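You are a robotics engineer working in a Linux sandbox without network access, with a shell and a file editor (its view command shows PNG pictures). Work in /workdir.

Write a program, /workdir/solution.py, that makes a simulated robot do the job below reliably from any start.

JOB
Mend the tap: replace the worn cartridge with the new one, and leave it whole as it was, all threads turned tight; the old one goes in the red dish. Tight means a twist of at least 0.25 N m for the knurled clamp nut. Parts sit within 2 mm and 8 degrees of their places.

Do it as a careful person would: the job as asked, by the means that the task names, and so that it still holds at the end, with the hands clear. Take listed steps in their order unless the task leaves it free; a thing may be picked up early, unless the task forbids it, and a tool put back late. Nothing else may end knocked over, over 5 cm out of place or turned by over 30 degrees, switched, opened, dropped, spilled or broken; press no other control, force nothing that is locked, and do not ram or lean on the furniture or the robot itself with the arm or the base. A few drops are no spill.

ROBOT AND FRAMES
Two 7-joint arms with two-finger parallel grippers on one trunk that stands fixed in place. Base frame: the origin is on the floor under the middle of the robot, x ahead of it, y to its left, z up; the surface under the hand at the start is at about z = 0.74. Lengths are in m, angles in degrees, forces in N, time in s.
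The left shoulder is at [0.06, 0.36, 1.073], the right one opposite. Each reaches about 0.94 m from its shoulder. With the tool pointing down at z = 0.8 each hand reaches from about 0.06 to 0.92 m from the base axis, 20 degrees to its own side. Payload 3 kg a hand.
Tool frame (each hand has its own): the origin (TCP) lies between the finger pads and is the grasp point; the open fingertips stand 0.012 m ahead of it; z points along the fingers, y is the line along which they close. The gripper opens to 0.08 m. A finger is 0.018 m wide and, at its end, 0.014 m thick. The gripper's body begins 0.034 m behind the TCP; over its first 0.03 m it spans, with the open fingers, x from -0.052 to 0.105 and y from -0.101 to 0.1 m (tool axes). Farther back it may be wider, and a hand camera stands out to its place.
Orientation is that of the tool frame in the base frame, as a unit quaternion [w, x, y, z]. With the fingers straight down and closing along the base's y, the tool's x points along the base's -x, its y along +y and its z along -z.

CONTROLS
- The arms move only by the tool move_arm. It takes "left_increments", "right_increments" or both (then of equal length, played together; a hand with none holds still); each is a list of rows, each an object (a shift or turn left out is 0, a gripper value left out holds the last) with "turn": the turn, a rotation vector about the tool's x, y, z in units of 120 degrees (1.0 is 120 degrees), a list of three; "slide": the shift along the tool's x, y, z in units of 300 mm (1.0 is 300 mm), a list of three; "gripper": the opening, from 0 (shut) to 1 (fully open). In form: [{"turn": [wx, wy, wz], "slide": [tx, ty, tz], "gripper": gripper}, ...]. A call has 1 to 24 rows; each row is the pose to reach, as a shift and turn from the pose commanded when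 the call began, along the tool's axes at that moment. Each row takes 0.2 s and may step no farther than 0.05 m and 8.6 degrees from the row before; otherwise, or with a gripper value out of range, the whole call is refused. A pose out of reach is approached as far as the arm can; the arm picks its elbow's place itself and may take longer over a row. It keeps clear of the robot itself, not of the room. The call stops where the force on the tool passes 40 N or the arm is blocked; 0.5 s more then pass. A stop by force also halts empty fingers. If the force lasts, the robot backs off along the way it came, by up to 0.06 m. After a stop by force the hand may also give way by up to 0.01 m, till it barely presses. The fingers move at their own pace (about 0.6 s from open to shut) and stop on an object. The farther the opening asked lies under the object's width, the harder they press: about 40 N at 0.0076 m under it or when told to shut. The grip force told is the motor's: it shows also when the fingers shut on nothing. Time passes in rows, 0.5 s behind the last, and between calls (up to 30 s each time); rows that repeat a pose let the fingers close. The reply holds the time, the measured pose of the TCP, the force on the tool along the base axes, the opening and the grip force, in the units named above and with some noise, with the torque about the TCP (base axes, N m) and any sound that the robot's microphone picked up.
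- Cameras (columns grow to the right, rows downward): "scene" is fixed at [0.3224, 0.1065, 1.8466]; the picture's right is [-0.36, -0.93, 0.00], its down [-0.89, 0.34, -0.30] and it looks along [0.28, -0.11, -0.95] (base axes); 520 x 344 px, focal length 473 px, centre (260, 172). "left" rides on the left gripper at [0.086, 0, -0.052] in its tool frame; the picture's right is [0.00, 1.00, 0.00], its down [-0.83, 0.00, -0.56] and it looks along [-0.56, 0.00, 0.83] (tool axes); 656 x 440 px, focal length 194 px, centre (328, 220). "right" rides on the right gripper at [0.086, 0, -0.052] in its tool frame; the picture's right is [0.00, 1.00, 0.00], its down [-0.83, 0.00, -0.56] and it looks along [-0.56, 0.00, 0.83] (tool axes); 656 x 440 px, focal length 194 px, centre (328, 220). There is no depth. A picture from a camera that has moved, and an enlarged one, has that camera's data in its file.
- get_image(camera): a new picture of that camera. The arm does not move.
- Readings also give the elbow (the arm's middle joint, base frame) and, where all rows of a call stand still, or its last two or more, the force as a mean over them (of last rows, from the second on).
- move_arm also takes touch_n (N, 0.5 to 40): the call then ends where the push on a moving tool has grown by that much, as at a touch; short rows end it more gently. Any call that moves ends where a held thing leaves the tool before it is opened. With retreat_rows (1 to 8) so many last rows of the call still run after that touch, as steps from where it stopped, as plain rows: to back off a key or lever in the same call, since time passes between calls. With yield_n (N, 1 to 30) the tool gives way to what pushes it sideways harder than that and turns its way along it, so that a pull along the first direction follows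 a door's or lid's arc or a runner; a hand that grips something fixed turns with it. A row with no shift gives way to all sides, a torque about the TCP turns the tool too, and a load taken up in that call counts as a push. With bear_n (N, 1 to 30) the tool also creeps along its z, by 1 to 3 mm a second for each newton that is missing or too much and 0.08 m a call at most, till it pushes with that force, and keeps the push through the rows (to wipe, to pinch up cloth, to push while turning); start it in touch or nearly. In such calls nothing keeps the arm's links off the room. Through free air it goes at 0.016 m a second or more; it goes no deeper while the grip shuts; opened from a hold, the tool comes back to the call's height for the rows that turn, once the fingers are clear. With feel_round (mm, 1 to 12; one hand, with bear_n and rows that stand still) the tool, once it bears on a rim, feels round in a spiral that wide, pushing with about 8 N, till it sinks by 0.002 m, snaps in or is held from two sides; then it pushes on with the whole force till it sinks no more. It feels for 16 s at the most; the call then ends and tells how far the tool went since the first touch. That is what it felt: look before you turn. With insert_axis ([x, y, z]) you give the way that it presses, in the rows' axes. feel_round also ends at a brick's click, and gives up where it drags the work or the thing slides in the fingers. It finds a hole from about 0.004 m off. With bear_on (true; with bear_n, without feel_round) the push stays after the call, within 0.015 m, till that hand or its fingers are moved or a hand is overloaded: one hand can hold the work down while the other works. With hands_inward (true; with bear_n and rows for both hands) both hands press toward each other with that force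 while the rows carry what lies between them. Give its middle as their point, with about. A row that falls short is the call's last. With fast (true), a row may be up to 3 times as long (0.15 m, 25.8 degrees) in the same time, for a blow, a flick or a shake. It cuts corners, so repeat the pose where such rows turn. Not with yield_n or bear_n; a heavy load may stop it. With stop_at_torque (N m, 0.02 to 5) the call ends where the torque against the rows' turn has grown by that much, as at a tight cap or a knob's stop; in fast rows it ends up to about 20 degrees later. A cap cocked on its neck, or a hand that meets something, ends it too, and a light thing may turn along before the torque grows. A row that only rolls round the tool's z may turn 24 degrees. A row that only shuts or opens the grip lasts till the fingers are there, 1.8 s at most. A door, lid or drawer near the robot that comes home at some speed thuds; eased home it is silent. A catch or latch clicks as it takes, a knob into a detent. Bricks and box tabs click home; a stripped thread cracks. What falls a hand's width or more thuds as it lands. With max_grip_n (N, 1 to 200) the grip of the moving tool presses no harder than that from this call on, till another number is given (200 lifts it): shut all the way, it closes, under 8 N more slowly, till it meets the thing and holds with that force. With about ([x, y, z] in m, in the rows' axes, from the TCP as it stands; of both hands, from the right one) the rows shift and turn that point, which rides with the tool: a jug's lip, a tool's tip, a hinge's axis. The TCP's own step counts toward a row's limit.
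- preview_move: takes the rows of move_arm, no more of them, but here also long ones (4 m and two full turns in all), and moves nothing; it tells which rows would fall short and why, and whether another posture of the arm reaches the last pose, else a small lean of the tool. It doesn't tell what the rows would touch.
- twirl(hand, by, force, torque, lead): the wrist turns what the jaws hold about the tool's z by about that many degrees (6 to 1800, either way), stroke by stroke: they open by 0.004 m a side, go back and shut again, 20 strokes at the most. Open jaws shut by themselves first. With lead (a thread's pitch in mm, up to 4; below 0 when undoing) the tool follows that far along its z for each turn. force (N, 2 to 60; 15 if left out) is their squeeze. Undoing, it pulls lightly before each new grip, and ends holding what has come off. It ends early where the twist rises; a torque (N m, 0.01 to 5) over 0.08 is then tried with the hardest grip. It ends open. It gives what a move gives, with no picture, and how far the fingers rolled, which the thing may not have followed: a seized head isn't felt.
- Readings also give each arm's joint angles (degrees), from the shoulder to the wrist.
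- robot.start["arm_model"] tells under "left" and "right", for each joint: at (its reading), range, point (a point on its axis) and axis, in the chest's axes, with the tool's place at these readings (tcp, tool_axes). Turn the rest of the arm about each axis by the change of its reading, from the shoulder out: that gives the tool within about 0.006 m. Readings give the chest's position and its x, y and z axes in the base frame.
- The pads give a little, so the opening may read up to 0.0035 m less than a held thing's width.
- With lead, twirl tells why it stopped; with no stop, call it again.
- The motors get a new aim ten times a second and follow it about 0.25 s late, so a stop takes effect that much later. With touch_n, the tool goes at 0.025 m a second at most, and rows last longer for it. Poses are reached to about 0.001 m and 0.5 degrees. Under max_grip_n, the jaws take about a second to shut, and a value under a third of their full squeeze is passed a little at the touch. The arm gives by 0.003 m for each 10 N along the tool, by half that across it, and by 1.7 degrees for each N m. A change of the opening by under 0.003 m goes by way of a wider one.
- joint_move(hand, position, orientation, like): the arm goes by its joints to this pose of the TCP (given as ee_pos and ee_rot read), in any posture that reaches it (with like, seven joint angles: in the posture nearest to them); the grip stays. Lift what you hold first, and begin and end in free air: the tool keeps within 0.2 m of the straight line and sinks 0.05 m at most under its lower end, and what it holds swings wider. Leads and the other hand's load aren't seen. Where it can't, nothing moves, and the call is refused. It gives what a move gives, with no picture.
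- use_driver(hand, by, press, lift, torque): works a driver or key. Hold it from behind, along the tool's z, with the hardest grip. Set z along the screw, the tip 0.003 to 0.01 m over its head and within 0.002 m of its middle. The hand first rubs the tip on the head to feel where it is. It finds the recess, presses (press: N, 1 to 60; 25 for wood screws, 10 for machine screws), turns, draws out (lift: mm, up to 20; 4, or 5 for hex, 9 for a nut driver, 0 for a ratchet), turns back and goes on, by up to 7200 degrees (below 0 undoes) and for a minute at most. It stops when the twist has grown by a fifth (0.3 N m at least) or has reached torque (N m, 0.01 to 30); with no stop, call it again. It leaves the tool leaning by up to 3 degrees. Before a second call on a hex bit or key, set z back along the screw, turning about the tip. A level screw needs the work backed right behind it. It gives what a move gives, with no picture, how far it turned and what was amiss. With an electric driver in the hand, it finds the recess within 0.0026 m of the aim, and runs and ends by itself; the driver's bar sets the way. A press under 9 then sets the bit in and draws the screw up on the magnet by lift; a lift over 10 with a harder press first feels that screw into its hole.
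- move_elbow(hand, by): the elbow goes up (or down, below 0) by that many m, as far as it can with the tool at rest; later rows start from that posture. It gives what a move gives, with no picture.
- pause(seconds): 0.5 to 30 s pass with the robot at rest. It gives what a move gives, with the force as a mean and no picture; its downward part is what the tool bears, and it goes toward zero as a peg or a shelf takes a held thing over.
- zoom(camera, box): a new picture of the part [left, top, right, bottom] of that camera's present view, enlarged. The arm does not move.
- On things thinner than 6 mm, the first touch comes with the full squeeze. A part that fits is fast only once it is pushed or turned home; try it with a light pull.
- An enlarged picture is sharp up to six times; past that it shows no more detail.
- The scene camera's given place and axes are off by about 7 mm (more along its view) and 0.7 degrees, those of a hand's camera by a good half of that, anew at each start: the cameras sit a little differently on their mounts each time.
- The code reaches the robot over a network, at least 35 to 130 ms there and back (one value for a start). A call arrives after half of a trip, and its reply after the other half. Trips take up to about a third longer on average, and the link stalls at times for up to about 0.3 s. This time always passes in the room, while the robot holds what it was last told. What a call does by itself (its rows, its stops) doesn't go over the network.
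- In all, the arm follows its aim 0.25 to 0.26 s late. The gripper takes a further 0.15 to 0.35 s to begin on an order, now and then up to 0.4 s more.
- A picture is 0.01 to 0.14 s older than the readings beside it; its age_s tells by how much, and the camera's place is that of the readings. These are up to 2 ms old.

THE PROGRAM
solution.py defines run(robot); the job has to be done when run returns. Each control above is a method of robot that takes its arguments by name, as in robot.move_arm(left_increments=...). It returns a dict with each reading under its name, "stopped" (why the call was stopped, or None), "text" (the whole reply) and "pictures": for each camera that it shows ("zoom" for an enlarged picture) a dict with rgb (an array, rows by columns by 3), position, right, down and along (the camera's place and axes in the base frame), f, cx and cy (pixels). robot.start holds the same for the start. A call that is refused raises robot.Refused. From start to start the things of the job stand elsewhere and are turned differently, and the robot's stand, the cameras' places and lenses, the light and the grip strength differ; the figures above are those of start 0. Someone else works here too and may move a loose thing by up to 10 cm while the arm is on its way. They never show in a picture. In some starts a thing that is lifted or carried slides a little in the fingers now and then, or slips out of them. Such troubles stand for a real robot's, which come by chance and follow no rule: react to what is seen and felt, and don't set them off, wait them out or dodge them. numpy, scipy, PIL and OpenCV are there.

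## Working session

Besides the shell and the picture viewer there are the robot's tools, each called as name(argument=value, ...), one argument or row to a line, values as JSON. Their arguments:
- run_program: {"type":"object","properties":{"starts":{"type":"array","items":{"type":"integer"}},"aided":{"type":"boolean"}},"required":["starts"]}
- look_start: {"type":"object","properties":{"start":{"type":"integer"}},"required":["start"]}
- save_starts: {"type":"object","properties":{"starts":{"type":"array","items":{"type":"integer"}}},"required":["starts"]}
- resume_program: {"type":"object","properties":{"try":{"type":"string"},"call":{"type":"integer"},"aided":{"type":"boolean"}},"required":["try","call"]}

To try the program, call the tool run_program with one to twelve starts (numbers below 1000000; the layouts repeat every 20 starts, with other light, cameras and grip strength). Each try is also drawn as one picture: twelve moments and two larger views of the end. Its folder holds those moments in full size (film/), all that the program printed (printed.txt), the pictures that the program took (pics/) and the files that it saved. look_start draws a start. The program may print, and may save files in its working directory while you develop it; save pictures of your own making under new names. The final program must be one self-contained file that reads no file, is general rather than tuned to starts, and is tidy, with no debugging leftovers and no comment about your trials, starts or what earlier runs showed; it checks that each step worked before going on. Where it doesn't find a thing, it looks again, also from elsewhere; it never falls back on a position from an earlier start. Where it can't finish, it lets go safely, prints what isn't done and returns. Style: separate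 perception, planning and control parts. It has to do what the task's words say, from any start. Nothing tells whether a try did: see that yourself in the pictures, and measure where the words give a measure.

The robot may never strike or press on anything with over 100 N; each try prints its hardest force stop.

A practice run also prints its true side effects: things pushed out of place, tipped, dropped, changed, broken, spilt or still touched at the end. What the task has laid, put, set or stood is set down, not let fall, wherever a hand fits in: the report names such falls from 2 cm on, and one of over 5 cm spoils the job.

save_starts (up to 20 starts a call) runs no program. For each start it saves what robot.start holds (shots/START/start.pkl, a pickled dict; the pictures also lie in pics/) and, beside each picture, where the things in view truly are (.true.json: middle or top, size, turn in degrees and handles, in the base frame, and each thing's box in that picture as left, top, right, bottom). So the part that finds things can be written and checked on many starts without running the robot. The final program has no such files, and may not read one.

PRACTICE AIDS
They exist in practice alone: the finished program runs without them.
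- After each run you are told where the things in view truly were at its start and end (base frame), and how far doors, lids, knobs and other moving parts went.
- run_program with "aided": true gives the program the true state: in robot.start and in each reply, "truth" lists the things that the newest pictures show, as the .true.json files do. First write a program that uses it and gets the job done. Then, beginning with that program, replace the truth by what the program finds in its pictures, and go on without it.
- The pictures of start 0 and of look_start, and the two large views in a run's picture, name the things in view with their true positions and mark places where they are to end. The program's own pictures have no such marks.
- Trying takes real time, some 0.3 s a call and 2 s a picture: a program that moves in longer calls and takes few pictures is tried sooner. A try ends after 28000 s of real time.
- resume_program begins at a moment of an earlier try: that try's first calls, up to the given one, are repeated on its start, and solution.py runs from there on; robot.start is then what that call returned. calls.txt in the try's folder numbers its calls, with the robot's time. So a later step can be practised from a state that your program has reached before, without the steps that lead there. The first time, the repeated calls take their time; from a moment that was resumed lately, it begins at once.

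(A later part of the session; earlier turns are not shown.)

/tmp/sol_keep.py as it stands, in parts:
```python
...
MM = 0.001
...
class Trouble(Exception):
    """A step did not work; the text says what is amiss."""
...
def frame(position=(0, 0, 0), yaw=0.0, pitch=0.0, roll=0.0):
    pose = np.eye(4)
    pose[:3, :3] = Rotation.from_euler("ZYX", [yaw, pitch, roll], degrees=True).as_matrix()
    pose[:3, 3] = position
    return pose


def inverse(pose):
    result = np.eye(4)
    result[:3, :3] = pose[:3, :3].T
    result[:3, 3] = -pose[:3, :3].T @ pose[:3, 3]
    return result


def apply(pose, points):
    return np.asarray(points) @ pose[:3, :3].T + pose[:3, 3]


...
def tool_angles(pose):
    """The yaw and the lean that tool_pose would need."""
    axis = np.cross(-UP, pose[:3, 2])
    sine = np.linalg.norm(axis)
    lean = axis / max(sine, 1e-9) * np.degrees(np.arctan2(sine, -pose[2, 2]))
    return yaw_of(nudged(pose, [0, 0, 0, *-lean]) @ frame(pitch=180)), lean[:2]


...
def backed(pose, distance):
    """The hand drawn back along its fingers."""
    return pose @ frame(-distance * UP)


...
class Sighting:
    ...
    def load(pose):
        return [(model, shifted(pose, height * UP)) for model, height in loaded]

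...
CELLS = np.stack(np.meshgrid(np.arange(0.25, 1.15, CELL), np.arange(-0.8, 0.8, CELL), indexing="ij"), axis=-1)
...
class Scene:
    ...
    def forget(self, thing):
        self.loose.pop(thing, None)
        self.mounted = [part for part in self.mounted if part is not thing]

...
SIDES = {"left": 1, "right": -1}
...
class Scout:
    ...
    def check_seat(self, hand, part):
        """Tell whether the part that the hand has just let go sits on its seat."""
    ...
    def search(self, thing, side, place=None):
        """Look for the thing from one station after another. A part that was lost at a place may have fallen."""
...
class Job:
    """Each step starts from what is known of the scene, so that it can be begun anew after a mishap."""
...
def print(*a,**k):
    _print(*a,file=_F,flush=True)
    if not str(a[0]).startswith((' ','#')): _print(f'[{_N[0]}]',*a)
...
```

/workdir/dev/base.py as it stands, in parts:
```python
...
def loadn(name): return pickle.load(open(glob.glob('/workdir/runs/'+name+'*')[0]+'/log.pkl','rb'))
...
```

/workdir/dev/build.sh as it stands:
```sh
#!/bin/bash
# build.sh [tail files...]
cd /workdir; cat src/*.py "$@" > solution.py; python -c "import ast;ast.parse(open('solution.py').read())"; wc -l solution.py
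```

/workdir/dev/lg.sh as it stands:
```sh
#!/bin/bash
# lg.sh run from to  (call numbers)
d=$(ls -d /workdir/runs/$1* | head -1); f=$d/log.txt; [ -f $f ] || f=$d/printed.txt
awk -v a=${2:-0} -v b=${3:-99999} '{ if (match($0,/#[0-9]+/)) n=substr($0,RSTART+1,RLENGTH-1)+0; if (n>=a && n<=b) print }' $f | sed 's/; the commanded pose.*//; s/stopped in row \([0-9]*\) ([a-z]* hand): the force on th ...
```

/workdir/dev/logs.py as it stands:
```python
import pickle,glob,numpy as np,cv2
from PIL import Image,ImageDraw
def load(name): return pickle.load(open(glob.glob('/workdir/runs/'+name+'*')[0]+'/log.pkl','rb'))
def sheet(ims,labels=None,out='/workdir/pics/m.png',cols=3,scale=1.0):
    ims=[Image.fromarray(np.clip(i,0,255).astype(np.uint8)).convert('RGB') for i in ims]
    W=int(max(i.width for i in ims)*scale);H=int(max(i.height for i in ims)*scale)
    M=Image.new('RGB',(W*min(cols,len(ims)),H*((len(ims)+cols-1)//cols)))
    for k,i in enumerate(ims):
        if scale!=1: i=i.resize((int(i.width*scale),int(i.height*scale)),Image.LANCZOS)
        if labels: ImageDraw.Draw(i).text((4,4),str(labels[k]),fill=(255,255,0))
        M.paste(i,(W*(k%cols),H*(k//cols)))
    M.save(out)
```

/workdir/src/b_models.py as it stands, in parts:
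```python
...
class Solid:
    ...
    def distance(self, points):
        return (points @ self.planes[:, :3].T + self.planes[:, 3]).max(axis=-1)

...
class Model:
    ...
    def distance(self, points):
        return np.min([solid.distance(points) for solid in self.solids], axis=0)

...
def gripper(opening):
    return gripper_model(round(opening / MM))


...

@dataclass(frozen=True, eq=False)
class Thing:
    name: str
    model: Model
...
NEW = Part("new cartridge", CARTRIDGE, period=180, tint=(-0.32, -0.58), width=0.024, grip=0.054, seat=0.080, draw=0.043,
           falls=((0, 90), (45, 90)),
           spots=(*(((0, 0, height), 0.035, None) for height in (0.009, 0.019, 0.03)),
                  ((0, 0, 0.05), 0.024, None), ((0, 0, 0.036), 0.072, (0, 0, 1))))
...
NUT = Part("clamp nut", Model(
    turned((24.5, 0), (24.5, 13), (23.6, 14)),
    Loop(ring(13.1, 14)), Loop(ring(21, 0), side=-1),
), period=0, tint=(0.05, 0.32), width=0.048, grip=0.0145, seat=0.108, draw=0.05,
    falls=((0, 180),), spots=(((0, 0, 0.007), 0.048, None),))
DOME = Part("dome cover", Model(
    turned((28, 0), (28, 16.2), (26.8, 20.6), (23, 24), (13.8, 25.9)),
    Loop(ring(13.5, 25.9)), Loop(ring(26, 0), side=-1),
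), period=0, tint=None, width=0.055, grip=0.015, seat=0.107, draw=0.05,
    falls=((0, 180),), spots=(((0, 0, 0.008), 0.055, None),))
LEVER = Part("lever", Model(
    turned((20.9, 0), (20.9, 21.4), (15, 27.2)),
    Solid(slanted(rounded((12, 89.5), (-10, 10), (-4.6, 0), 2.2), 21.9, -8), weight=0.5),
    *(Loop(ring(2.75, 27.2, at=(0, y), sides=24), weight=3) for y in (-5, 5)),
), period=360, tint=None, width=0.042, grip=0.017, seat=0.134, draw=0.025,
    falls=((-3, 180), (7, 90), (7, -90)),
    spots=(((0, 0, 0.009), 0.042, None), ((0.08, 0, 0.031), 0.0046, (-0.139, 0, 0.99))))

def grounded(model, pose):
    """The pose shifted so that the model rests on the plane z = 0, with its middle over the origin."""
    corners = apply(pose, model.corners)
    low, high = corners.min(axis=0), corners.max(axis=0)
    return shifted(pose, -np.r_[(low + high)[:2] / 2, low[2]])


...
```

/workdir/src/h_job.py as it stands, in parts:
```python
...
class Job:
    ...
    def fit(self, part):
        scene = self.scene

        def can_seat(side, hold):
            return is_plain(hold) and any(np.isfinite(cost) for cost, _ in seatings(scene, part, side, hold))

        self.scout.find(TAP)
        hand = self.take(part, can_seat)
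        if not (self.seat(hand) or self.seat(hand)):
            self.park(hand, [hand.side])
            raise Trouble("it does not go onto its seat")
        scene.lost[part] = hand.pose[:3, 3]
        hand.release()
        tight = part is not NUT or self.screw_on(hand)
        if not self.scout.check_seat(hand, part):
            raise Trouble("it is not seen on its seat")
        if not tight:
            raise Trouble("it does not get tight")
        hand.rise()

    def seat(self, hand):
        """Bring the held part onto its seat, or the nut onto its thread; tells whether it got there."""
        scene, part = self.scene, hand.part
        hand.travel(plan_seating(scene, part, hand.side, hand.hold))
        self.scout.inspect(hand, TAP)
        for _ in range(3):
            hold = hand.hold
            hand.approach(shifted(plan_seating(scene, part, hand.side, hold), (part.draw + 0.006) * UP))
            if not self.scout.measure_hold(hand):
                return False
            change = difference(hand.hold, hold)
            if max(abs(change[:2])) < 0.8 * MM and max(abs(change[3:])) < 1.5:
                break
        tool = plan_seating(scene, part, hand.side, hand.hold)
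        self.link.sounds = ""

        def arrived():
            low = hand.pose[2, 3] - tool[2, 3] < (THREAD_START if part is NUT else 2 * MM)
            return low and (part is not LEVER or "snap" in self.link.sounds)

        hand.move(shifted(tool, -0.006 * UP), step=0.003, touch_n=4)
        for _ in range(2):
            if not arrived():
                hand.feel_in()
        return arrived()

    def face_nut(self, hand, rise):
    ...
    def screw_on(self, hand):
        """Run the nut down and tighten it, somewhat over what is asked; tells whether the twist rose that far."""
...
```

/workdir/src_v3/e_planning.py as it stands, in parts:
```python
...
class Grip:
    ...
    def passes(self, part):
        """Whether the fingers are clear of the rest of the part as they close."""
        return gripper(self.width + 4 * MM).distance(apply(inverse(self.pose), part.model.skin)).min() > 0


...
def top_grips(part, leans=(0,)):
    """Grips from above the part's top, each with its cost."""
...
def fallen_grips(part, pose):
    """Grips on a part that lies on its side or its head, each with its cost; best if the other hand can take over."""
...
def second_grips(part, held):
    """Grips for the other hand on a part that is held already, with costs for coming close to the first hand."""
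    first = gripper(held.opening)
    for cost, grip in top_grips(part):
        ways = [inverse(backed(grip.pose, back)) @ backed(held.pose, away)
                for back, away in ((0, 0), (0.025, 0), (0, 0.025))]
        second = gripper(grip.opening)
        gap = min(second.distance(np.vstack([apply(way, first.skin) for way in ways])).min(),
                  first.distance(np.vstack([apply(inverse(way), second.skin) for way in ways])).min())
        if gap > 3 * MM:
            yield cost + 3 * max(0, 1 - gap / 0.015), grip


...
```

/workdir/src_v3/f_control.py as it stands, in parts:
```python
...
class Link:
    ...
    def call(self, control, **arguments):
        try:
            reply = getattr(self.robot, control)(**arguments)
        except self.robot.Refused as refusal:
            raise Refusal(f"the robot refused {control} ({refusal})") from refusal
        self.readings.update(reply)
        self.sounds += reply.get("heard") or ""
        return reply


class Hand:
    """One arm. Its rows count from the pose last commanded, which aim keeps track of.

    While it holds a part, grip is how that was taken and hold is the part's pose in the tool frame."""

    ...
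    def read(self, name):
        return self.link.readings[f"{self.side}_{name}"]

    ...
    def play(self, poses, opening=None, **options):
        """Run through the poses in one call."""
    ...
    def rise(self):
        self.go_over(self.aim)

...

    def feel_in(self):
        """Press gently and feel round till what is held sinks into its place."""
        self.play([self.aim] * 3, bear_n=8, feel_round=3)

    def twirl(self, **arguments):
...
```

```bash
cd /workdir; dev/lg.sh 040_start58 250 300 170 | grep -v "joint_move"; dev/lg.sh 040_start57 52 85 170 | grep -v joint_move
```

```text
 #252 fit_again3 tap s=0.31 p=[ 0.5793 -0.0251 0.7399] yaw=-51.0 err [-0.7 -0.1 0.4] tyaw -51.0
 #257 fit_held1 lever s=0.17 p=[ 0.5765 -0.021 0.8948] yaw=-50.7 tilt=1.0 change [-5.4 -0.3 9.7] [-0.4 -0.9 -0.1] hold [-6. -0.4 26.6] err [-2.7 4.5 -3.7] tyaw -51.0 ttil
#257 t=697 park [] ['right']
 #261 fit_held1 lever s=0.33 p=[ 0.4507 -0.1354 0.7776] yaw=-99.6 tilt=9.6 change [-3.9 -0.2 3.1] [-0. -9.6 -0.4] hold [-4.6 -0.2 20. ] err [ 0.6 1.7 -2.3] tyaw -100.0 tt
 #262 t=707 r play ['touch_n'] p=[0.4494, -0.1422, 0.7701] F=[0.4, 0.7, -0.6] Tz=0.02 w=0.0418 g=27.5 
 #263 t=709 r play ['touch_n'] p=[0.4496, -0.1412, 0.7595] F=[-0.2, 0.4, -0.6] Tz=-0.02 w=0.0418 g=27.6 TOUCH7
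 #264 t=711 r set_fingers [] p=[0.4496, -0.1412, 0.7595] F=[-1.5, 0.3, -0.5] Tz=0.06 w=0.0717 g=0.1 
 #266 fit_again1 lever s=0.41 p=[ 0.4491 -0.1414 0.7399] yaw=-100.4 err [ 0. 0.1 -1.1] tyaw -100.0
Trying to fit the lever: it does not go onto its seat.
#266 t=713 fit ['lever'] []
#266 t=713 pick ['lever'] []
 #268 fit_again1 lever s=0.39 p=[ 0.4494 -0.1413 0.7399] yaw=-99.6 err [ 0.7 0.1 -1.1] tyaw -100.0
 #270 fit_again1 lever s=0.42 p=[ 0.4496 -0.1415 0.7399] yaw=-100.3 err [ 0.5 0.1 -1.1] tyaw -100.0
 #272 t=723 r play ['touch_n'] p=[0.4498, -0.1418, 0.7566] F=[-0.7, -0.3, 0.2] Tz=-0.02 w=0.0717 g=0.0 
 #273 t=724 r set_fingers [] p=[0.4497, -0.1418, 0.7566] F=[-0.8, 0.3, -0.1] Tz=0.0 w=0.0419 g=26.9 
 #274 t=726 r play ['touch_n'] p=[0.4491, -0.1415, 0.7764] F=[0.2, -0.4, -1.5] Tz=0.01 w=0.0419 g=27.6 
#275 t=728 seat [] ['right']
 #277 fit_again1 tap s=0.24 p=[ 0.5872 -0.0259 0.7399] yaw=-52.6 err [ 6.6 -1.4 0.4] tyaw -51.0
 #285 fit_again3 tap s=0.30 p=[ 0.5795 -0.0249 0.7399] yaw=-51.0 err [-0.5 0.1 0.4] tyaw -51.0
 #290 fit_held1 lever s=0.37 p=[ 0.5789 -0.0249 0.9051] yaw=-50.8 tilt=0.3 change [ 0. 0.2 -0.1] [-0.2 -0. -0.2] hold [-0.3 0.3 16.6] err [ 0.4 -0.2 -0.8] tyaw -51.0
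 #291 t=766 r play ['touch_n'] p=[0.5797, -0.0255, 0.8907] F=[1.0, -0.8, -1.0] Tz=-0.01 w=0.0419 g=27.7 snap TOUCH13
 #292 t=767 r set_fingers [] p=[0.5799, -0.0251, 0.8918] F=[-0.1, -0.8, 0.7] Tz=-0.03 w=0.0717 g=0.1 pop 
 #293 fit_on_tap1 lever s=0.34 p=[ 0.5789 -0.024 0.8735] yaw=-50.9 tilt=1.8 gap [-0.6 0.8 -0.4] err [-0.3 0.1 -0.6] tyaw -51.0 ttilt 3
 #296 fit_again1 red dish s=0.54 p=[ 0.5722 -0.2558 0.7399] yaw=61.4 err [ 0.2 -0.8 -0.4] tyaw -119.0
 #297 fit_again1 worn cartridge s=0.40 p=[ 0.5716 -0.256 0.7439] yaw=-120.1 err [-0.4 -1. 0.1] tyaw -120.0
#297 t=773 withdraw [] []
The tap is mended.
 #52 fit_again1 tap s=0.44 p=[ 0.6417 -0.0738 0.7395] yaw=-87.1 err [ 0.1 1.1 -0. ] tyaw -87.0
 #54 t=100 r play ['touch_n'] p=[0.6418, -0.0739, 0.89] F=[0.1, -0.1, 0.4] Tz=0.0 w=0.072 g=0.1 
 #55 t=102 r set_fingers [] p=[0.6419, -0.0739, 0.8912] F=[-1.0, -0.5, -0.4] Tz=0.0 w=0.0419 g=22.1 
 #56 t=104 r play ['touch_n'] p=[0.642, -0.0733, 0.9157] F=[-0.4, 0.4, -0.9] Tz=0.0 w=0.0419 g=21.9 pop 
#57 t=106 park [] ['right']
 #58 t=108 r play [] p=[0.5674, -0.375, 0.9642] F=[-0.5, -1.1, -0.4] Tz=-0.01 w=0.0331 g=0.1 thud stopped in row 9 (right hand): the held thing left the tool
 #59 t=109 r set_fingers [] p=[0.5678, -0.3721, 0.9645] F=[0.8, 0.9, 0.0] Tz=-0.02 w=0.0718 g=0.0 
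Trying to take the lever off: the lever slipped out of the fingers.
#59 t=109 pick ['lever'] []
 #62 fit_around1 lever s=0.37 p=[ 0.5528 -0.2023 0.7395] yaw=136.5 err [ 0.1 0.1 -1.5] tyaw 137.0
 #69 fit_around3 lever s=0.36 p=[ 0.5527 -0.2029 0.7395] yaw=137.0 err [-0.2 -0.7 -1.5] tyaw 137.0
 #69 fit_askew3 lever s=0.43 p=[ 0.5526 -0.2027 0.7407] yaw=136.6 tilt=0.5 err [ 0.1 -0.3 -0. ] tyaw 137.0
 #71 fit_again1 lever s=0.37 p=[ 0.5521 -0.2033 0.7407] yaw=136.6 tilt=0.5 err [-0.5 -0.9 -0. ] tyaw 137.0
 #73 fit_again1 lever s=0.43 p=[ 0.5521 -0.2027 0.7407] yaw=136.5 tilt=0.5 err [-0.5 -0.3 -0. ] tyaw 137.0
 #75 t=151 r play ['touch_n'] p=[0.5526, -0.2027, 0.7583] F=[0.1, 0.5, 0.7] Tz=0.01 w=0.0718 g=0.1 
 #76 t=153 r set_fingers [] p=[0.5526, -0.2027, 0.7583] F=[0.5, 0.6, 0.1] Tz=0.04 w=0.0417 g=21.7 
 #77 t=155 r play ['touch_n'] p=[0.5524, -0.2026, 0.7779] F=[-0.7, -0.3, -0.9] Tz=-0.02 w=0.0417 g=21.3 
#78 t=157 park [] ['right']
 #82 fit_held1 lever s=0.38 p=[ 0.5518 -0.4381 0.777 ] yaw=179.9 tilt=1.9 change [-3. 0.3 2.2] [ 0.4 -1.8 0.3] hold [-2.7 0.3 19.8] err [ 2.3 4.7 -2.9] tyaw -177.0 ttilt 
 #83 t=167 r play ['touch_n'] p=[0.5492, -0.442, 0.7702] F=[0.4, -0.7, -1.4] Tz=-0.01 w=0.0417 g=21.7 
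 #84 t=169 r play ['touch_n'] p=[0.5488, -0.4421, 0.7584] F=[0.1, -0.1, 0.0] Tz=0.01 w=0.0417 g=21.2 TOUCH8
 #85 t=170 r set_fingers [] p=[0.5488, -0.4421, 0.7585] F=[-0.6, 0.2, 0.5] Tz=-0.01 w=0.0716 g=0.0 
```

```bash
cd /workdir; for f in runs/03[789]*/log.txt runs/040*/log.txt; do echo "$(basename $(dirname $f)): $(grep -E ' (snap|pop|click|crack)' $f | grep -v '>>' | sed -E 's/^ *(#[0-9]+) t=[0-9]+ [lr] ([a-z_]+) (\[[^]]*\]).*g=[0-9.]+ +([a-z, ]+).*/\1 \2\3 \4/' | sed -E "s/stopped.*//; s/'//g" | tr '\n' ';')"; done; ls dev; cat dev/probe.py
```

```text
037_start10: #60 play[touch_n] pop   ;
037_start12: #65 play[touch_n] pop   ;
037_start7: #61 play[touch_n] pop   ;
038_start10: #58 play[touch_n] pop   ;#296 play[touch_n] snap ;
038_start12: #60 set_fingers[] pop   ;#342 play[bear_n, feel_round] snap ;
038_start7: #56 set_fingers[] pop   ;#312 play[bear_n, feel_round] snap ;
039_start40: #55 set_fingers[] pop   ;#224 play[bear_n, feel_round] snap ;
039_start41: #59 set_fingers[] pop   ;#223 play[bear_n, feel_round] snap ;
039_start42: #56 play[touch_n] pop   ;#214 play[bear_n, feel_round] snap ;
039_start43: #57 play[touch_n] pop   ;#239 play[bear_n, feel_round] snap ;
039_start44: #55 set_fingers[] pop   ;#197 play[bear_n, feel_round] snap ;
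039_start45: #75 set_fingers[] pop   ;#242 play[bear_n, feel_round] snap ;
039_start46: #78 play[touch_n] pop   ;#242 play[bear_n, feel_round] snap ;
039_start47: #56 play[touch_n] pop   ;#273 play[touch_n] snap ;
039_start48: #62 play[touch_n] pop   ;#220 play[touch_n] snap ;
039_start49: #56 play[touch_n] pop   ;#206 play[bear_n, feel_round] snap ;
039_start50: #56 play[touch_n] pop   ;#339 play[touch_n] snap ;
039_start51: #56 set_fingers[] pop   ;#199 play[touch_n] snap ;
040_start45: #75 set_fingers[] pop   ;#273 play[bear_n, feel_round] snap ;
040_start47: #56 play[touch_n] pop   ;
040_start50: #56 play[touch_n] pop   ;#226 play[bear_n, feel_round] snap ;
040_start52: #56 play[touch_n] pop   ;#204 play[bear_n, feel_round] snap ;
040_start53: #57 play[touch_n] pop   ;#245 play[bear_n, feel_round] snap ;
040_start54: #57 play[touch_n] pop   ;#354 play[bear_n, feel_round] snap ;
040_start55: #55 set_fingers[] pop   ;#218 play[touch_n] snap ;
040_start56: #61 play[touch_n] pop   ;#267 play[bear_n, feel_round] snap ;
040_start57: #56 play[touch_n] pop   ;#251 play[bear_n, feel_round] snap ;
040_start58: #56 play[touch_n] pop   ;#291 play[touch_n] snap ;#292 set_fingers[] pop   ;
040_start59: #55 play[touch_n] pop   ;#216 play[bear_n, feel_round] snap ;
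040_start60: #58 play[touch_n] pop   ;#218 play[bear_n, feel_round] snap ;
aided.py
aided_solution.py
base.py
build.sh
cal.pkl
ctl.py
dims.pkl
leaf.py
lg.sh
logs.py
map.py
mk.sh
mont.py
path.py
pm.py
probe.py
show.py
sum.py
t1.py
t10.py
t11.py
t12.py
t13.py
t14.py
t15.py
t16.py
t17.py
t18.py
t19.py
t2.py
t20.py
t21.py
t22.py
t23.py
t24.py
t25.py
t26.py
t27.py
t28.py
t29.py
t3.py
t30.py
t31.py
t4.py
t5.py
t6.py
t7.py
t8.py
t9.py
tail.py
xlib.py


# ---- dev: injected drops   step -> (low, high, tilt sigma, min tilt)
_SCEN={'put the worn':(0.02,0.04,5,0),'fit the new':(0.03,0.06,5,42)}
_RNG=[None]; _ARM=[None]
_attempt=attempt
def attempt(name,step,count):
    if _RNG[0] is None: _RNG[0]=np.random.default_rng(int(abs(_J[0].link.readings['left_ee_pos'][0]*1e4+_J[0].link.readings['right_ee_pos'][1]*1e7)))
    _ARM[0]=next((v for k,v in _SCEN.items() if name.startswith(k)),None)
    return _attempt(name,step,3)
def _drop(h):
    h.play([shifted(h.aim,[.002*k,0,.01*k]) for k in (1,2,3,3)],opening=min(.08,h.grip.width+0.008))
    h.check_hold({'stopped':'left the tool'})
_rise=Hand.rise
def _r(self):
    if self.part and _ARM[0]:
        lo,hi,sig,mn=_ARM[0]; _ARM[0]=None; R=_RNG[0]; z=R.uniform(lo,hi)
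        t=np.r_[R.normal(0,sig,2),0]+mn*self.aim[:3,1]*R.choice([-1,1])
        self.move(shifted(self.aim,z*UP)); self.move(nudged(self.aim,[0,0,0,*t]))
        print(f'INJECT drop {self.part.name} {z:.3f} tilt {t.round()} at {self.pose[:3,3]}'); _drop(self)
    _rise(self)
Hand.rise=_r
```

```bash
cd /workdir; cat > dev/ed.py <<'EOF'
def sub(f,a,b):
    f='/workdir/src/'+f; s=open(f).read(); assert s.count(a)==1,(f,a,s.count(a)); open(f,'w').write(s.replace(a,b))
EOF
cd dev; python - <<'EOF'
from ed import sub
sub('f_control.py','''        self.sounds += reply.get("heard") or ""
        return reply
''','''        self.sounds += reply.get("heard") or ""
        return reply

    @property
    def snapped(self):
        """Whether the lever has been heard to snap on, and not to pop off since."""
        return self.sounds.rfind("snap") > self.sounds.rfind("pop")
''')
sub('f_control.py','''    def feel_in(self):
        """Press gently and feel round till what is held sinks into its place."""
        self.play([self.aim] * 3, bear_n=8, feel_round=3)
''','''    def press(self, **options):
        """Push what is held gently home."""
        self.play([self.aim] * 3, bear_n=8, **options)
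''')
sub('h_job.py','''        tight = part is not NUT or self.screw_on(hand)
        if not self.scout.check_seat(hand, part):
            raise Trouble("it is not seen on its seat")
        if not tight:
            raise Trouble("it does not get tight")
        hand.rise()
''','''        tight = part is not NUT or self.screw_on(hand)
        if not self.scout.check_seat(hand, part):
            raise Trouble("it is not seen on its seat")
        hand.rise()
        if not tight or part is LEVER and not self.link.snapped:
            raise Trouble("it is not fast")
''')
sub('h_job.py','''            return low and (part is not LEVER or "snap" in self.link.sounds)
''','''            return low and (part is not LEVER or self.link.snapped)
''')
sub('h_job.py','''                hand.feel_in()
        return arrived()
''','''                hand.press(feel_round=3)
        hand.press()
        return arrived()
''')
sub('e_planning.py','''        return gripper(self.width + 4 * MM).distance(apply(inverse(self.pose), part.model.skin)).min() > 0
''','''        return gap_between(part.model, gripper(self.width + 4 * MM), [self.pose]) > 0
''')
sub('e_planning.py','''    first = gripper(held.opening)
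    for cost, grip in top_grips(part):
        ways = [inverse(backed(grip.pose, back)) @ backed(held.pose, away)
                for back, away in ((0, 0), (0.025, 0), (0, 0.025))]
        second = gripper(grip.opening)
        gap = min(second.distance(np.vstack([apply(way, first.skin) for way in ways])).min(),
                  first.distance(np.vstack([apply(inverse(way), second.skin) for way in ways])).min())
''','''    for cost, grip in top_grips(part):
        ways = [inverse(backed(grip.pose, back)) @ backed(held.pose, away)
                for back, away in ((0, 0), (0.025, 0), (0, 0.025))]
        gap = gap_between(gripper(grip.opening), gripper(held.opening), ways)
''')
sub('e_planning.py','''@dataclass(frozen=True, eq=False)
class Grip:
''','''def gap_between(model, other, poses):
    """The least gap between a model and another one at any of these poses in the first one's frame."""
    return min(model.distance(np.vstack([apply(pose, other.skin) for pose in poses])).min(),
               other.distance(np.vstack([apply(inverse(pose), model.skin) for pose in poses])).min())


@dataclass(frozen=True, eq=False)
class Grip:
''')
sub('b_models.py','''    spots=(((0, 0, 0.009), 0.042, None), ((0.08, 0, 0.031), 0.0046, (-0.139, 0, 0.99))))''','''    spots=(((0, 0, 0.009), 0.042, None), ((0, 0, -0.001), 0.042, None), ((0.08, 0, 0.031), 0.0046, (-0.139, 0, 0.99))))''')
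EOF
cat t29.py; cat > t32.py <<'EOF'
from base import *
for part in (NEW,NUT,DOME,LEVER):
    t0=time.time(); print(part.name,'top',len(list(top_grips(part,(0,-20,20)))),len(list(top_grips(part))))
    for pitch,roll in part.falls:
        pose=grounded(part.model,frame(pitch=pitch,roll=roll))
        G=sorted(fallen_grips(part,pose),key=lambda g:g[0]); print('  ',pitch,roll,len(G),round(time.time()-t0,1))
        seen=set()
        for c,g in G:
            T=pose@g.pose; y,l=tool_angles(T); key=(round(c,1),tuple((g.pose[:3,3]*1000).round()))
            if key not in seen and len(seen)<7: seen.add(key); print('      ',round(c,2),(g.pose[:3,3]*1000).round(1),'yaw',round(y),'lean',round(np.linalg.norm(l)),'w',g.width)
EOF
python t32.py
```

```text
from base import *
for r,c in (('037_start12',152),('037_start10',139)):
    D=loadn(r); e=[e for e in D['log'] if e['call']==c][0]; S=scene_of(e,D); S.note(WORN,e['pose'])
    print(r,{t.name:p[:3,3] for t,p in S.loose.items()})
    for k in range(3):
        try:
            t0=time.time(); side,g=plan_grip(S,WORN,SIDES,lambda *a:True); T=e['pose']@g.pose; print(side,g.pose[:3,3],g.width,T[:3,3],tool_angles(T),round(time.time()-t0,1)); S.snags.append(T)
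        except Trouble as t: print(t); break
new cartridge top 72 24
   0 90 66 5.6
       0.3 [0. 0. 9.] yaw -90 lean 0 w 0.035
       0.85 [ 0.  0. 19.] yaw -90 lean 0 w 0.035
       1.0 [0. 0. 9.] yaw -90 lean 25 w 0.035
       1.0 [ 0.  0. 19.] yaw -90 lean 25 w 0.035
       1.2 [0. 0. 9.] yaw 90 lean 25 w 0.035
       1.59 [0. 0. 9.] yaw -90 lean 0 w 0.035
       2.14 [ 0.  0. 19.] yaw -90 lean 0 w 0.035
   45 90 66 11.8
       0.15 [ 0. -0.  9.] yaw -90 lean 0 w 0.035
       0.7 [ 0.  0. 19.] yaw -90 lean 0 w 0.035
       1.05 [ 0. -0.  9.] yaw -90 lean 25 w 0.035
       1.15 [ 0.  0. 19.] yaw -90 lean 25 w 0.035
       1.44 [ 0. -0.  9.] yaw -90 lean 0 w 0.035
       1.99 [ 0.  0. 19.] yaw -90 lean 0 w 0.035
       2.14 [ 0.  0. 19.] yaw 90 lean 25 w 0.035
clamp nut top 72 24
   0 180 72 6.4
       0.0 [ 0.   0.  -0.5] yaw -90 lean 0 w 0.048
       1.0 [ 0.   0.  -2.5] yaw -90 lean 25 w 0.048
dome cover top 72 24
   0 180 72 8.3
       0.0 [0. 0. 8.] yaw -90 lean 0 w 0.055
       1.0 [0. 0. 8.] yaw -90 lean 25 w 0.055
       1.12 [0. 0. 8.] yaw -105 lean 25 w 0.055
lever top 35 14
   -3 180 115 11.0
       0.25 [-0.  0. -1.] yaw 105 lean 0 w 0.042
       0.39 [-0.  0. -1.] yaw -60 lean 0 w 0.042
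       0.52 [ 0. -0.  9.] yaw 135 lean 0 w 0.042
       0.52 [-0.  0. -1.] yaw 135 lean 0 w 0.042
       0.63 [ 0. -0.  9.] yaw 150 lean 0 w 0.042
       0.63 [-0.  0. -1.] yaw 150 lean 0 w 0.042
       1.08 [-0.  0. -1.] yaw 165 lean 0 w 0.042
   7 90 21 13.0
       1.08 [79.3  5.3 31. ] yaw 172 lean 25 w 0.0046
       1.62 [79.3  5.3 31. ] yaw -8 lean 25 w 0.0046
       2.45 [79.6  3.3 31. ] yaw 172 lean 0 w 0.0046
       6.08 [79.6  3.3 31. ] yaw -8 lean 0 w 0.0046
       6.61 [0. 0. 9.] yaw -90 lean 0 w 0.042
       6.61 [ 0.  0. -1.] yaw -90 lean 0 w 0.042
       6.7 [0. 0. 9.] yaw -90 lean 0 w 0.042
   7 -90 21 15.0
       1.08 [79.3 -5.3 31. ] yaw -172 lean 25 w 0.0046
       1.62 [79.3 -5.3 31. ] yaw 8 lean 25 w 0.0046
       2.42 [79.6 -3.3 31. ] yaw -172 lean 0 w 0.0046
       6.08 [79.6 -3.3 31. ] yaw 8 lean 0 w 0.0046
       6.61 [0. 0. 9.] yaw -90 lean 0 w 0.042
       6.61 [ 0.  0. -1.] yaw -90 lean 0 w 0.042
       6.7 [0. 0. 9.] yaw -90 lean 0 w 0.042
```

```bash
cd /workdir/dev; cat > mkresume.py <<'EOF'
# mkresume.py RUN CALL "step name start" [lost part]  -> dev/resume.py
from base import *
import base64,zlib
D=loadn(sys.argv[1]); c=int(sys.argv[2]); L=[e for e in D['log'] if e['call']<=c]; e=L[-1]
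mounts={s:[x for x in L if x['side']==s][-1]['mount'] for s in SIDES}
arm=pickle.load(open(sorted(glob.glob('/workdir/shots/*/start.pkl'))[0],'rb'))['arm_model']
st=dict(loose=e['loose'],mounted=e['mounted'],height=e['height'],top=D['top'],bare=D['bare'],clutter=D['clutter'].astype(np.float32),mounts=mounts,arm=arm)
blob=base64.b64encode(zlib.compress(pickle.dumps(st))).decode()
open('/workdir/dev/resume.py','w').write(f'''
import base64 as _b, zlib as _z
_ST=_pk.loads(_z.decompress(_b.b64decode("{blob}")))
_steps=Job.steps
def _s(self):
    T={{t.name:t for t in _NAMES}}; S=self.scene
    S.loose={{T[k]:v for k,v in _ST['loose'].items()}}; S.mounted=[T[k] for k in _ST['mounted']]
    S.height,S.top,S.bare,S.clutter=_ST['height'],_ST['top'],_ST['bare'],_ST['clutter'].astype(float)
    d=S.top.sum(axis=0); S.walls=CELLS[0,d>d.max()/2,1][[0,-1]]
    for s,h in self.hands.items(): h.mount=_ST['mounts'][s]
    for n in {sys.argv[4:]!r}: S.lost[T[n]]=min(self.hands.values(),key=lambda h:h.pose[2,3]).pose[:3,3]; S.forget(T[n])
    return list(itertools.dropwhile(lambda x: not x[0].startswith({sys.argv[3]!r}),_steps(self)))
Job.steps=_s
_run2=run
def run(robot):
    robot.start['arm_model']=_ST['arm']; robot.start['pictures']={{s:robot.get_image(camera=s)['pictures'][s] for s in SIDES}}
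    _run2(robot)
''')
print(e['call'],list(e['loose']),e['mounted'],len(blob))
EOF
python mkresume.py 040_start47 238 "fit the lever" lever; cd ..; dev/build.sh dev/tail.py dev/resume.py
```

```text
232 ['tray', 'worn cartridge', 'red dish', 'tap', 'lever'] ['new cartridge', 'clamp nut', 'dome cover'] 136512
1834 solution.py
```

resume_program(
  try="040_start47",
  call=238,
  aided=true,
)

```text
start 47: the program ran to its end; ended at 3754 s after 1026 calls; force stops 0; side effects: mixer lever on the floor; picture: runs/042_start47/film.png
truly, at the start (base frame, m): mixer tap middle [0.575, -0.013, 0.798], turned -62.0 degrees; new cartridge middle [0.514, 0.362, 0.777], turned -127.0 degrees; chrome dome cover middle [0.562, 0.012, 0.859], turned -62.0 degrees; tap lever middle [0.578, -0.019, 0.892], turned -62.0 degrees; mixer scrap top [0.674, -0.252, 0.744], turned -60.0 degrees; red dish middle [0.674, -0.252, 0.751], turned -60.0 degrees; grey parts tray middle [0.659, 0.312, 0.746], turned -93.0 degrees; paddle wheel middle [0.875, -0.395, 0.769], turned -100.0 degrees; tap leaflet middle [0.907, -0.007, 0.873], turned -90.0 degrees
truly, at the end (base frame, m): mixer tap middle [0.574, -0.012, 0.798], turned -61.0 degrees; new cartridge middle [0.56, 0.012, 0.856], turned -61.0 degrees; chrome dome cover middle [0.561, 0.012, 0.859], turned -64.0 degrees; tap lever middle [0.213, -0.274, 0.013], turned 163.0 degrees; worn cartridge middle [0.674, -0.252, 0.78], turned -120.0 degrees; mixer scrap top [0.674, -0.252, 0.744], turned -60.0 degrees
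truly, parts that move: baby oil bottle flip lid turns from 0 (shut) to 150 (open) degrees: -0 at the start, -0 to -0 on the way, -0 at the end
[55] Trying to fit the lever: the lever slipped out of the fingers.
[219] Trying to fit the lever: the lever is not found.
[397] Trying to fit the lever: the lever is not found.
[547] Trying to fit the lever: the lever is not found.
[696] Trying to fit the lever: the lever is not found.
[876] Trying to fit the lever: the lever is not found.
[1022] Trying to fit the lever: the lever is not found.
[1024] Not done: fit the lever; see that the worn cartridge is still in the dish; clear the hands.
```

```bash
cd /workdir; dev/build.sh; dev/lg.sh 042_start47 0 62 200
```

```text
1754 solution.py
#0 t=712 fit ['lever'] []
#0 t=712 pick ['lever'] []
 #4 fit_around1 lever s=0.38 p=[0.7907 0.1424 0.7699] yaw=-83.4 tilt=177.0 err [-0.3 1.7 1.7] tyaw -85.0 ttilt 175
 #8 t=728 l joint_move ['hand', 'position', 'orientation', 'like'] p=[0.773, 0.1167, 1.0902] F=[0.0, -0.6, -0.8] Tz=0.01 w=0.0717 g=0.1 [19.2, 42.9, -0.6, 52.1, 0.5, 85.0, 67.1]
 #12 t=738 l joint_move ['hand', 'position', 'orientation', 'like'] p=[0.7584, 0.0798, 1.0901] F=[0.3, -0.3, -0.4] Tz=0.02 w=0.0717 g=0.0 [20.8, 42.5, 1.9, 52.8, -1.1, 84.6, -149.4]
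 #13 fit_around3 lever s=0.25 p=[0.7914 0.1416 0.7699] yaw=-81.7 tilt=177.0 err [1.4 1. 1.7] tyaw -85.0 ttilt 175
 #13 fit_askew3 lever s=0.43 p=[0.7917 0.1419 0.7666] yaw=-84.6 tilt=174.6 err [ 0.3 0.7 -0.2] tyaw -85.0 ttilt 175
 #16 t=760 l joint_move ['hand', 'position', 'orientation', 'like'] p=[0.7752, 0.1404, 1.0907] F=[-0.1, 0.4, -0.1] Tz=0.01 w=0.0717 g=0.1 [18.9, 24.0, -0.3, 90.0, -14.8, 44.2, 32.7]
 #17 fit_again1 lever s=0.47 p=[0.7907 0.142 0.7666] yaw=-84.9 tilt=174.6 err [-1. 0.7 -0.2] tyaw -85.0 ttilt 175
 #19 fit_again1 lever s=0.31 p=[0.7936 0.1424 0.7666] yaw=-82.6 tilt=174.6 err [ 3.4 1.3 -0.2] tyaw -85.0 ttilt 175
 #21 t=774 l play ['touch_n'] p=[0.7925, 0.1422, 0.7675] F=[1.3, 0.3, -0.2] Tz=0.01 w=0.0597 g=0.1 
 #22 t=775 l set_fingers [] p=[0.7925, 0.1421, 0.7677] F=[-0.4, -0.5, 0.5] Tz=-0.03 w=0.0423 g=26.2 
 #23 t=777 l play ['touch_n'] p=[0.7931, 0.1419, 0.7882] F=[0.0, -0.1, -0.9] Tz=0.02 w=0.0419 g=24.6 
#24 t=780 hand_over [] ['left']
 #26 fit_held1 lever s=0.31 p=[0.5197 0.2505 1.1523] yaw=-93.9 tilt=153.8 change [ 0.8 0.2 -3.1] [0.6 1.1 6.1] hold [ 0.1 0.1 -1.8] err [-1.1 -0.3 3.3] tyaw -90.0 ttilt 154
 #27 t=786 l joint_move ['hand', 'position', 'orientation', 'like'] p=[0.5202, 0.0001, 1.0706] F=[0.2, 0.1, -2.1] Tz=-0.03 w=0.042 g=24.3 [20.3, 3.1, 3.1, 131.1, 96.5, 64.4, 17.2]
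 #28 t=790 r joint_move ['hand', 'position', 'orientation', 'like'] p=[0.5017, -0.1015, 1.0916] F=[0.2, 0.5, 0.8] Tz=-0.02 w=0.0538 g=0.0 [15.1, -10.8, -1.9, 144.9, 98.0, 65.5, -78.6]
 #31 t=794 r play ['touch_n'] p=[0.5164, -0.0164, 1.0737] F=[-0.2, 0.0, -0.3] Tz=0.0 w=0.072 g=0.1 
 #32 t=796 r set_fingers [] p=[0.5163, -0.0164, 1.0739] F=[-0.2, 0.3, 0.1] Tz=0.0 w=0.0417 g=23.2 
 #33 t=797 l set_fingers [] p=[0.52, 0.0, 1.0703] F=[-0.7, 0.1, -0.1] Tz=0.01 w=0.0599 g=0.1 
 #36 t=803 l joint_move ['hand', 'position', 'orientation', 'like'] p=[0.5202, 0.2499, 1.1501] F=[-0.6, -0.4, -0.3] Tz=-0.02 w=0.0599 g=0.0 [13.2, -15.7, 0.3, 124.0, 0.0, 71.5, 13.4]
 #37 t=807 r joint_move ['hand', 'position', 'orientation', 'like'] p=[0.5202, -0.25, 1.15] F=[0.1, -0.2, -0.7] Tz=0.01 w=0.0417 g=22.9 [12.8, -15.7, 0.6, 124.1, 0.3, 71.4, 13.1]
#37 t=807 park [] ['right']
 #41 fit_held1 lever s=0.34 p=[ 0.5001 -0.148 0.7795] yaw=78.3 tilt=1.2 change [-2. -0.1 1.2] [0.3 1. 1.5] hold [-2.8 -0.1 18.1] err [ 1.1 2.6 -0.2] tyaw 79.0 ttilt 3
 #42 t=818 r play ['touch_n'] p=[0.4991, -0.1536, 0.7681] F=[0.5, 0.0, -1.3] Tz=0.0 w=0.0416 g=22.5 
 #43 t=820 r play ['touch_n'] p=[0.5001, -0.1533, 0.758] F=[0.6, 1.0, -1.3] Tz=0.01 w=0.0416 g=22.6 TOUCH7
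 #44 t=821 r set_fingers [] p=[0.4993, -0.154, 0.7582] F=[-0.1, -0.3, -0.3] Tz=0.01 w=0.072 g=0.1 
 #46 fit_again1 lever s=0.41 p=[ 0.4987 -0.155 0.7404] yaw=80.7 err [-0.8 -0.4 -0.6] tyaw 81.0
#46 t=824 pick ['lever'] []
 #47 fit_again1 lever s=0.42 p=[ 0.4987 -0.1549 0.7404] yaw=80.6 err [-0.7 -0.3 -0.6] tyaw 81.0
 #49 fit_again1 lever s=0.41 p=[ 0.4993 -0.1539 0.7404] yaw=80.6 err [-0.2 0.6 -0.6] tyaw 81.0
 #51 t=832 r play ['touch_n'] p=[0.4992, -0.1538, 0.7573] F=[0.3, -0.1, 0.7] Tz=-0.01 w=0.072 g=0.0 
 #52 t=833 r set_fingers [] p=[0.4991, -0.1538, 0.7573] F=[0.4, 0.6, 0.0] Tz=0.02 w=0.0415 g=23.6 
 #53 t=835 r play ['touch_n'] p=[0.4988, -0.1542, 0.7771] F=[-0.1, -0.7, -0.7] Tz=-0.01 w=0.0409 g=21.1 
 #54 t=837 r play [] p=[0.4993, -0.154, 0.9517] F=[0.5, 0.0, 0.1] Tz=-0.02 w=0.0331 g=0.0 thud, thud stopped in row 7 (right hand): the held thing left the tool
 #55 t=838 r set_fingers [] p=[0.4996, -0.1539, 0.9515] F=[1.0, 0.9, 0.0] Tz=-0.01 w=0.0718 g=0.1 
Trying to fit the lever: the lever slipped out of the fingers.
#55 t=838 fit ['lever'] []
#55 t=838 pick ['lever'] []
 #59 fit_around1 lever s=0.06 p=[ 0.553 -0.059 0.7793] yaw=-48.4 tilt=90.0 err [375.2 201. 762.2] tyaw 163.0 ttilt 175
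 #60 fit_around1 lever s=0.04 p=[ 0.5974 -0.0321 0.7879] yaw=-49.9 tilt=177.0 err [406.9 215.2 759.7] tyaw 163.0 ttilt 175
 #61 fit_around1 lever s=0.06 p=[ 0.5172 -0.0953 0.7613] yaw=-56.3 tilt=90.0 err [337.1 160.1 744.2] tyaw 163.0 ttilt 175
 #62 fit_around1 lever s=0.09 p=[ 0.4905 -0.0461 0.7613] yaw=-58.6 tilt=90.0 err [309.6 207.9 744.2] tyaw 163.0 ttilt 175
```

```bash
cd /workdir/dev; cat > slips.py <<'EOF'
import sys,re,glob,pickle
import numpy as np
for pre in sys.argv[1:]:
  for d in sorted(glob.glob('/workdir/runs/'+pre+'*')):
    try: L=open(d+'/log.txt').read().split('\n'); P=pickle.load(open(d+'/log.pkl','rb'))['path']
    except OSError: continue
    for i,l in enumerate(L):
        m=re.search(r': the (.*) slipped out',l)
        if m and not any('INJECT' in x for x in L[i-4:i]):
            c,s=re.search(r'#(\d+) t=\d+ (\w)',L[i-1]).groups(); c=int(c); s={'l':'left','r':'right'}[s]
            Q=[p for p in P if p['call']<c]; k=len(Q)-1
            while k>0 and Q[k-1][s+'_grasp_force']>5: k-=1
            row=re.search(r'row (\d+)',L[i-2])
            print(d.split('/')[-1],c,m[1],'row',row and row[1],' '.join(f"[z{p[s+'_ee_pos'][2]:.3f} w{p[s+'_gripper_width']*1000:.1f} g{p[s+'_grasp_force']:.0f}]" for p in Q[k:][-5:]))
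EOF
python slips.py 03 04; grep -h "fit_held" ../runs/039*/log.txt ../runs/040*/log.txt | python -c "
import sys,re,collections
H=collections.defaultdict(list)
for l in sys.stdin:
    m=re.search(r'fit_held1 (\w+).* s=(\S+).*change \[ *(\S+) +(\S+) +(\S+) *\] \[ *(\S+) +(\S+) +(\S+) *\]',l)
    if float(m[2])>.19: H[m[1]].append((float(m[5]),float(m[7])))
for k,v in H.items(): print(k,len(v),'slides',sorted(a for a,b in v if a>2.5),'tilts',sorted(b for a,b in v if abs(b)>4))
"
```

```text
034_start4 129 clamp nut row 7 [z0.875 w48.5 g19] [z0.875 w48.3 g32] [z0.894 w38.7 g0]
039_start47 151 clamp nut row None [z0.875 w47.0 g18] [z0.875 w47.2 g26] [z0.925 w47.2 g26] [z0.964 w37.0 g0]
039_start50 211 new cartridge row None [z0.795 w24.0 g27] [z0.815 w24.0 g27] [z0.964 w15.1 g0]
040_start45 94 dome cover row 12 [z0.861 w55.3 g28] [z0.911 w55.3 g29] [z0.965 w55.3 g29] [z0.963 w45.7 g0]
040_start47 90 clamp nut row 5 [z0.874 w47.3 g18] [z0.875 w46.9 g26] [z0.925 w46.9 g26] [z0.965 w39.1 g0]
lever 59 slides [3.1, 3.7] tilts [-9.6, 4.6]
dome 51 slides [] tilts []
clamp 50 slides [3.7] tilts []
worn 24 slides [] tilts []
new 35 slides [] tilts []Traceback (most recent call last):
  File "/workdir/dev/slips.py", line 10, in <module>
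    c,s=re.search(r'#(\d+) t=\d+ (\w)',L[i-1]).groups(); c=int(c); s={'l':'left','r':'right'}[s]
        ^^^^^^^^^^^^^^^^^^^^^^^^^^^^^^^^^^^^^^^^^^^^^
AttributeError: 'NoneType' object has no attribute 'groups'
```

```bash
cd /workdir/dev; sed -i "s/c,s=re.search(r'#(\\\\d+) t=\\\\d+ (\\\\w)',L\[i-1\]).groups()/c,s=next(filter(None,(re.search(r'#(\\\\d+) t=\\\\d+ ([lr]) ',x) for x in L[i-1:0:-1]))).groups()/" slips.py; python slips.py 040 042; dev/lg.sh 2>/dev/null; ./lg.sh 040_start47 78 125 230 | grep -v "joint_move\|fit_"
```

```text
040_start45 94 dome cover row 12 [z0.861 w55.3 g28] [z0.911 w55.3 g29] [z0.965 w55.3 g29] [z0.963 w45.7 g0]
040_start47 90 clamp nut row 5 [z0.874 w47.3 g18] [z0.875 w46.9 g26] [z0.925 w46.9 g26] [z0.965 w39.1 g0]
040_start47 111 clamp nut row None [z0.871 w47.9 g22] [z0.883 w40.2 g2]
040_start47 238 lever row 9 [z0.758 w41.8 g24] [z0.778 w41.8 g24] [z0.962 w32.7 g0]
040_start53 148 clamp nut row None [z0.755 w47.9 g27] [z0.774 w38.6 g0]
040_start54 200 lever row 7 [z0.757 w41.8 g24] [z0.778 w41.8 g24] [z0.965 w41.8 g24] [z0.965 w33.2 g0]
040_start57 59 lever row 9 [z0.891 w41.9 g22] [z0.916 w41.9 g22] [z0.965 w41.9 g22] [z0.964 w33.1 g0]
042_start47 55 lever row 7 [z0.757 w41.5 g24] [z0.777 w40.9 g21] [z0.952 w33.1 g0]
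 #78 t=148 l set_fingers [] p=[0.4993, 0.1899, 0.7553] F=[1.1, 0.0, -0.7] Tz=0.02 w=0.0801 g=0.1 
#80 t=150 pick ['clamp nut'] []
 #84 t=160 l play ['touch_n'] p=[0.5622, 0.0122, 0.8629] F=[0.5, -0.5, 0.0] Tz=0.01 w=0.0801 g=0.1 
 >> chest axes: [[1.0, 0.0, 0.0], [0.0, 1.0, 0.0], [0.0, 0.0, 1.0]] | fingers rolled: -890.0 | strokes: 6
 #85 t=228 l twirl ['hand', 'force', 'by', 'lead'] p=[0.562, 0.0115, 0.8671] F=[-0.4, 0.6, 0.6] Tz=0.01 w=0.0713 g=0.1 -890.0 [51.5, 28.1, -17.4, 113.2, 12.9, 41.0, 119.4]
 >> chest axes: [[1.0, 0.0, 0.0], [0.0, 1.0, 0.0], [0.0, 0.0, 1.0]] | fingers rolled: -360.0 | strokes: 3 | stopped: it has come off its thread and is still held
 #86 t=261 l twirl ['hand', 'force', 'by', 'lead'] p=[0.5622, 0.0122, 0.874] F=[0.3, -0.1, 0.2] Tz=-0.04 w=0.0473 g=17.9 it has come off its thread and is still held -360.0 [53.0, 27.3, -19.0, 113.7, 13.6, 41.0, 118.7]
 #87 t=262 l set_fingers [] p=[0.5623, 0.0122, 0.8748] F=[0.3, 0.0, -0.2] Tz=-0.01 w=0.0469 g=25.8 
 #88 t=266 l play ['touch_n'] p=[0.5626, 0.0118, 0.9246] F=[-0.4, 0.3, -1.2] Tz=0.01 w=0.0469 g=26.0 
 #89 t=268 l play [] p=[0.5622, 0.0119, 0.9652] F=[-0.7, 0.4, 0.0] Tz=0.04 w=0.0391 g=0.1 stopped in row 5 (left hand): the held thing left the tool
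 #90 t=269 l set_fingers [] p=[0.5622, 0.0119, 0.9652] F=[-0.6, -0.9, 0.2] Tz=-0.02 w=0.0779 g=0.1 
Trying to take the clamp nut off: the clamp nut slipped out of the fingers.
#90 t=269 pick ['clamp nut'] []
 #108 t=316 r play ['touch_n'] p=[0.5671, 0.0103, 0.8712] F=[0.6, -0.9, 0.4] Tz=0.01 w=0.0801 g=0.1 
 #109 t=318 r set_fingers [] p=[0.5672, 0.0102, 0.8713] F=[0.4, 0.6, 0.7] Tz=0.01 w=0.0479 g=21.7 
 #110 t=320 r play ['touch_n'] p=[0.5704, 0.0087, 0.8826] F=[5.0, -0.1, 0.8] Tz=-0.05 w=0.0402 g=2.3 TOUCH5
 #111 t=321 r set_fingers [] p=[0.5707, 0.0085, 0.8827] F=[-0.1, 0.7, 0.1] Tz=0.01 w=0.0786 g=0.1 
Trying to take the clamp nut off: the clamp nut slipped out of the fingers.
#119 t=336 pick ['clamp nut'] []
```

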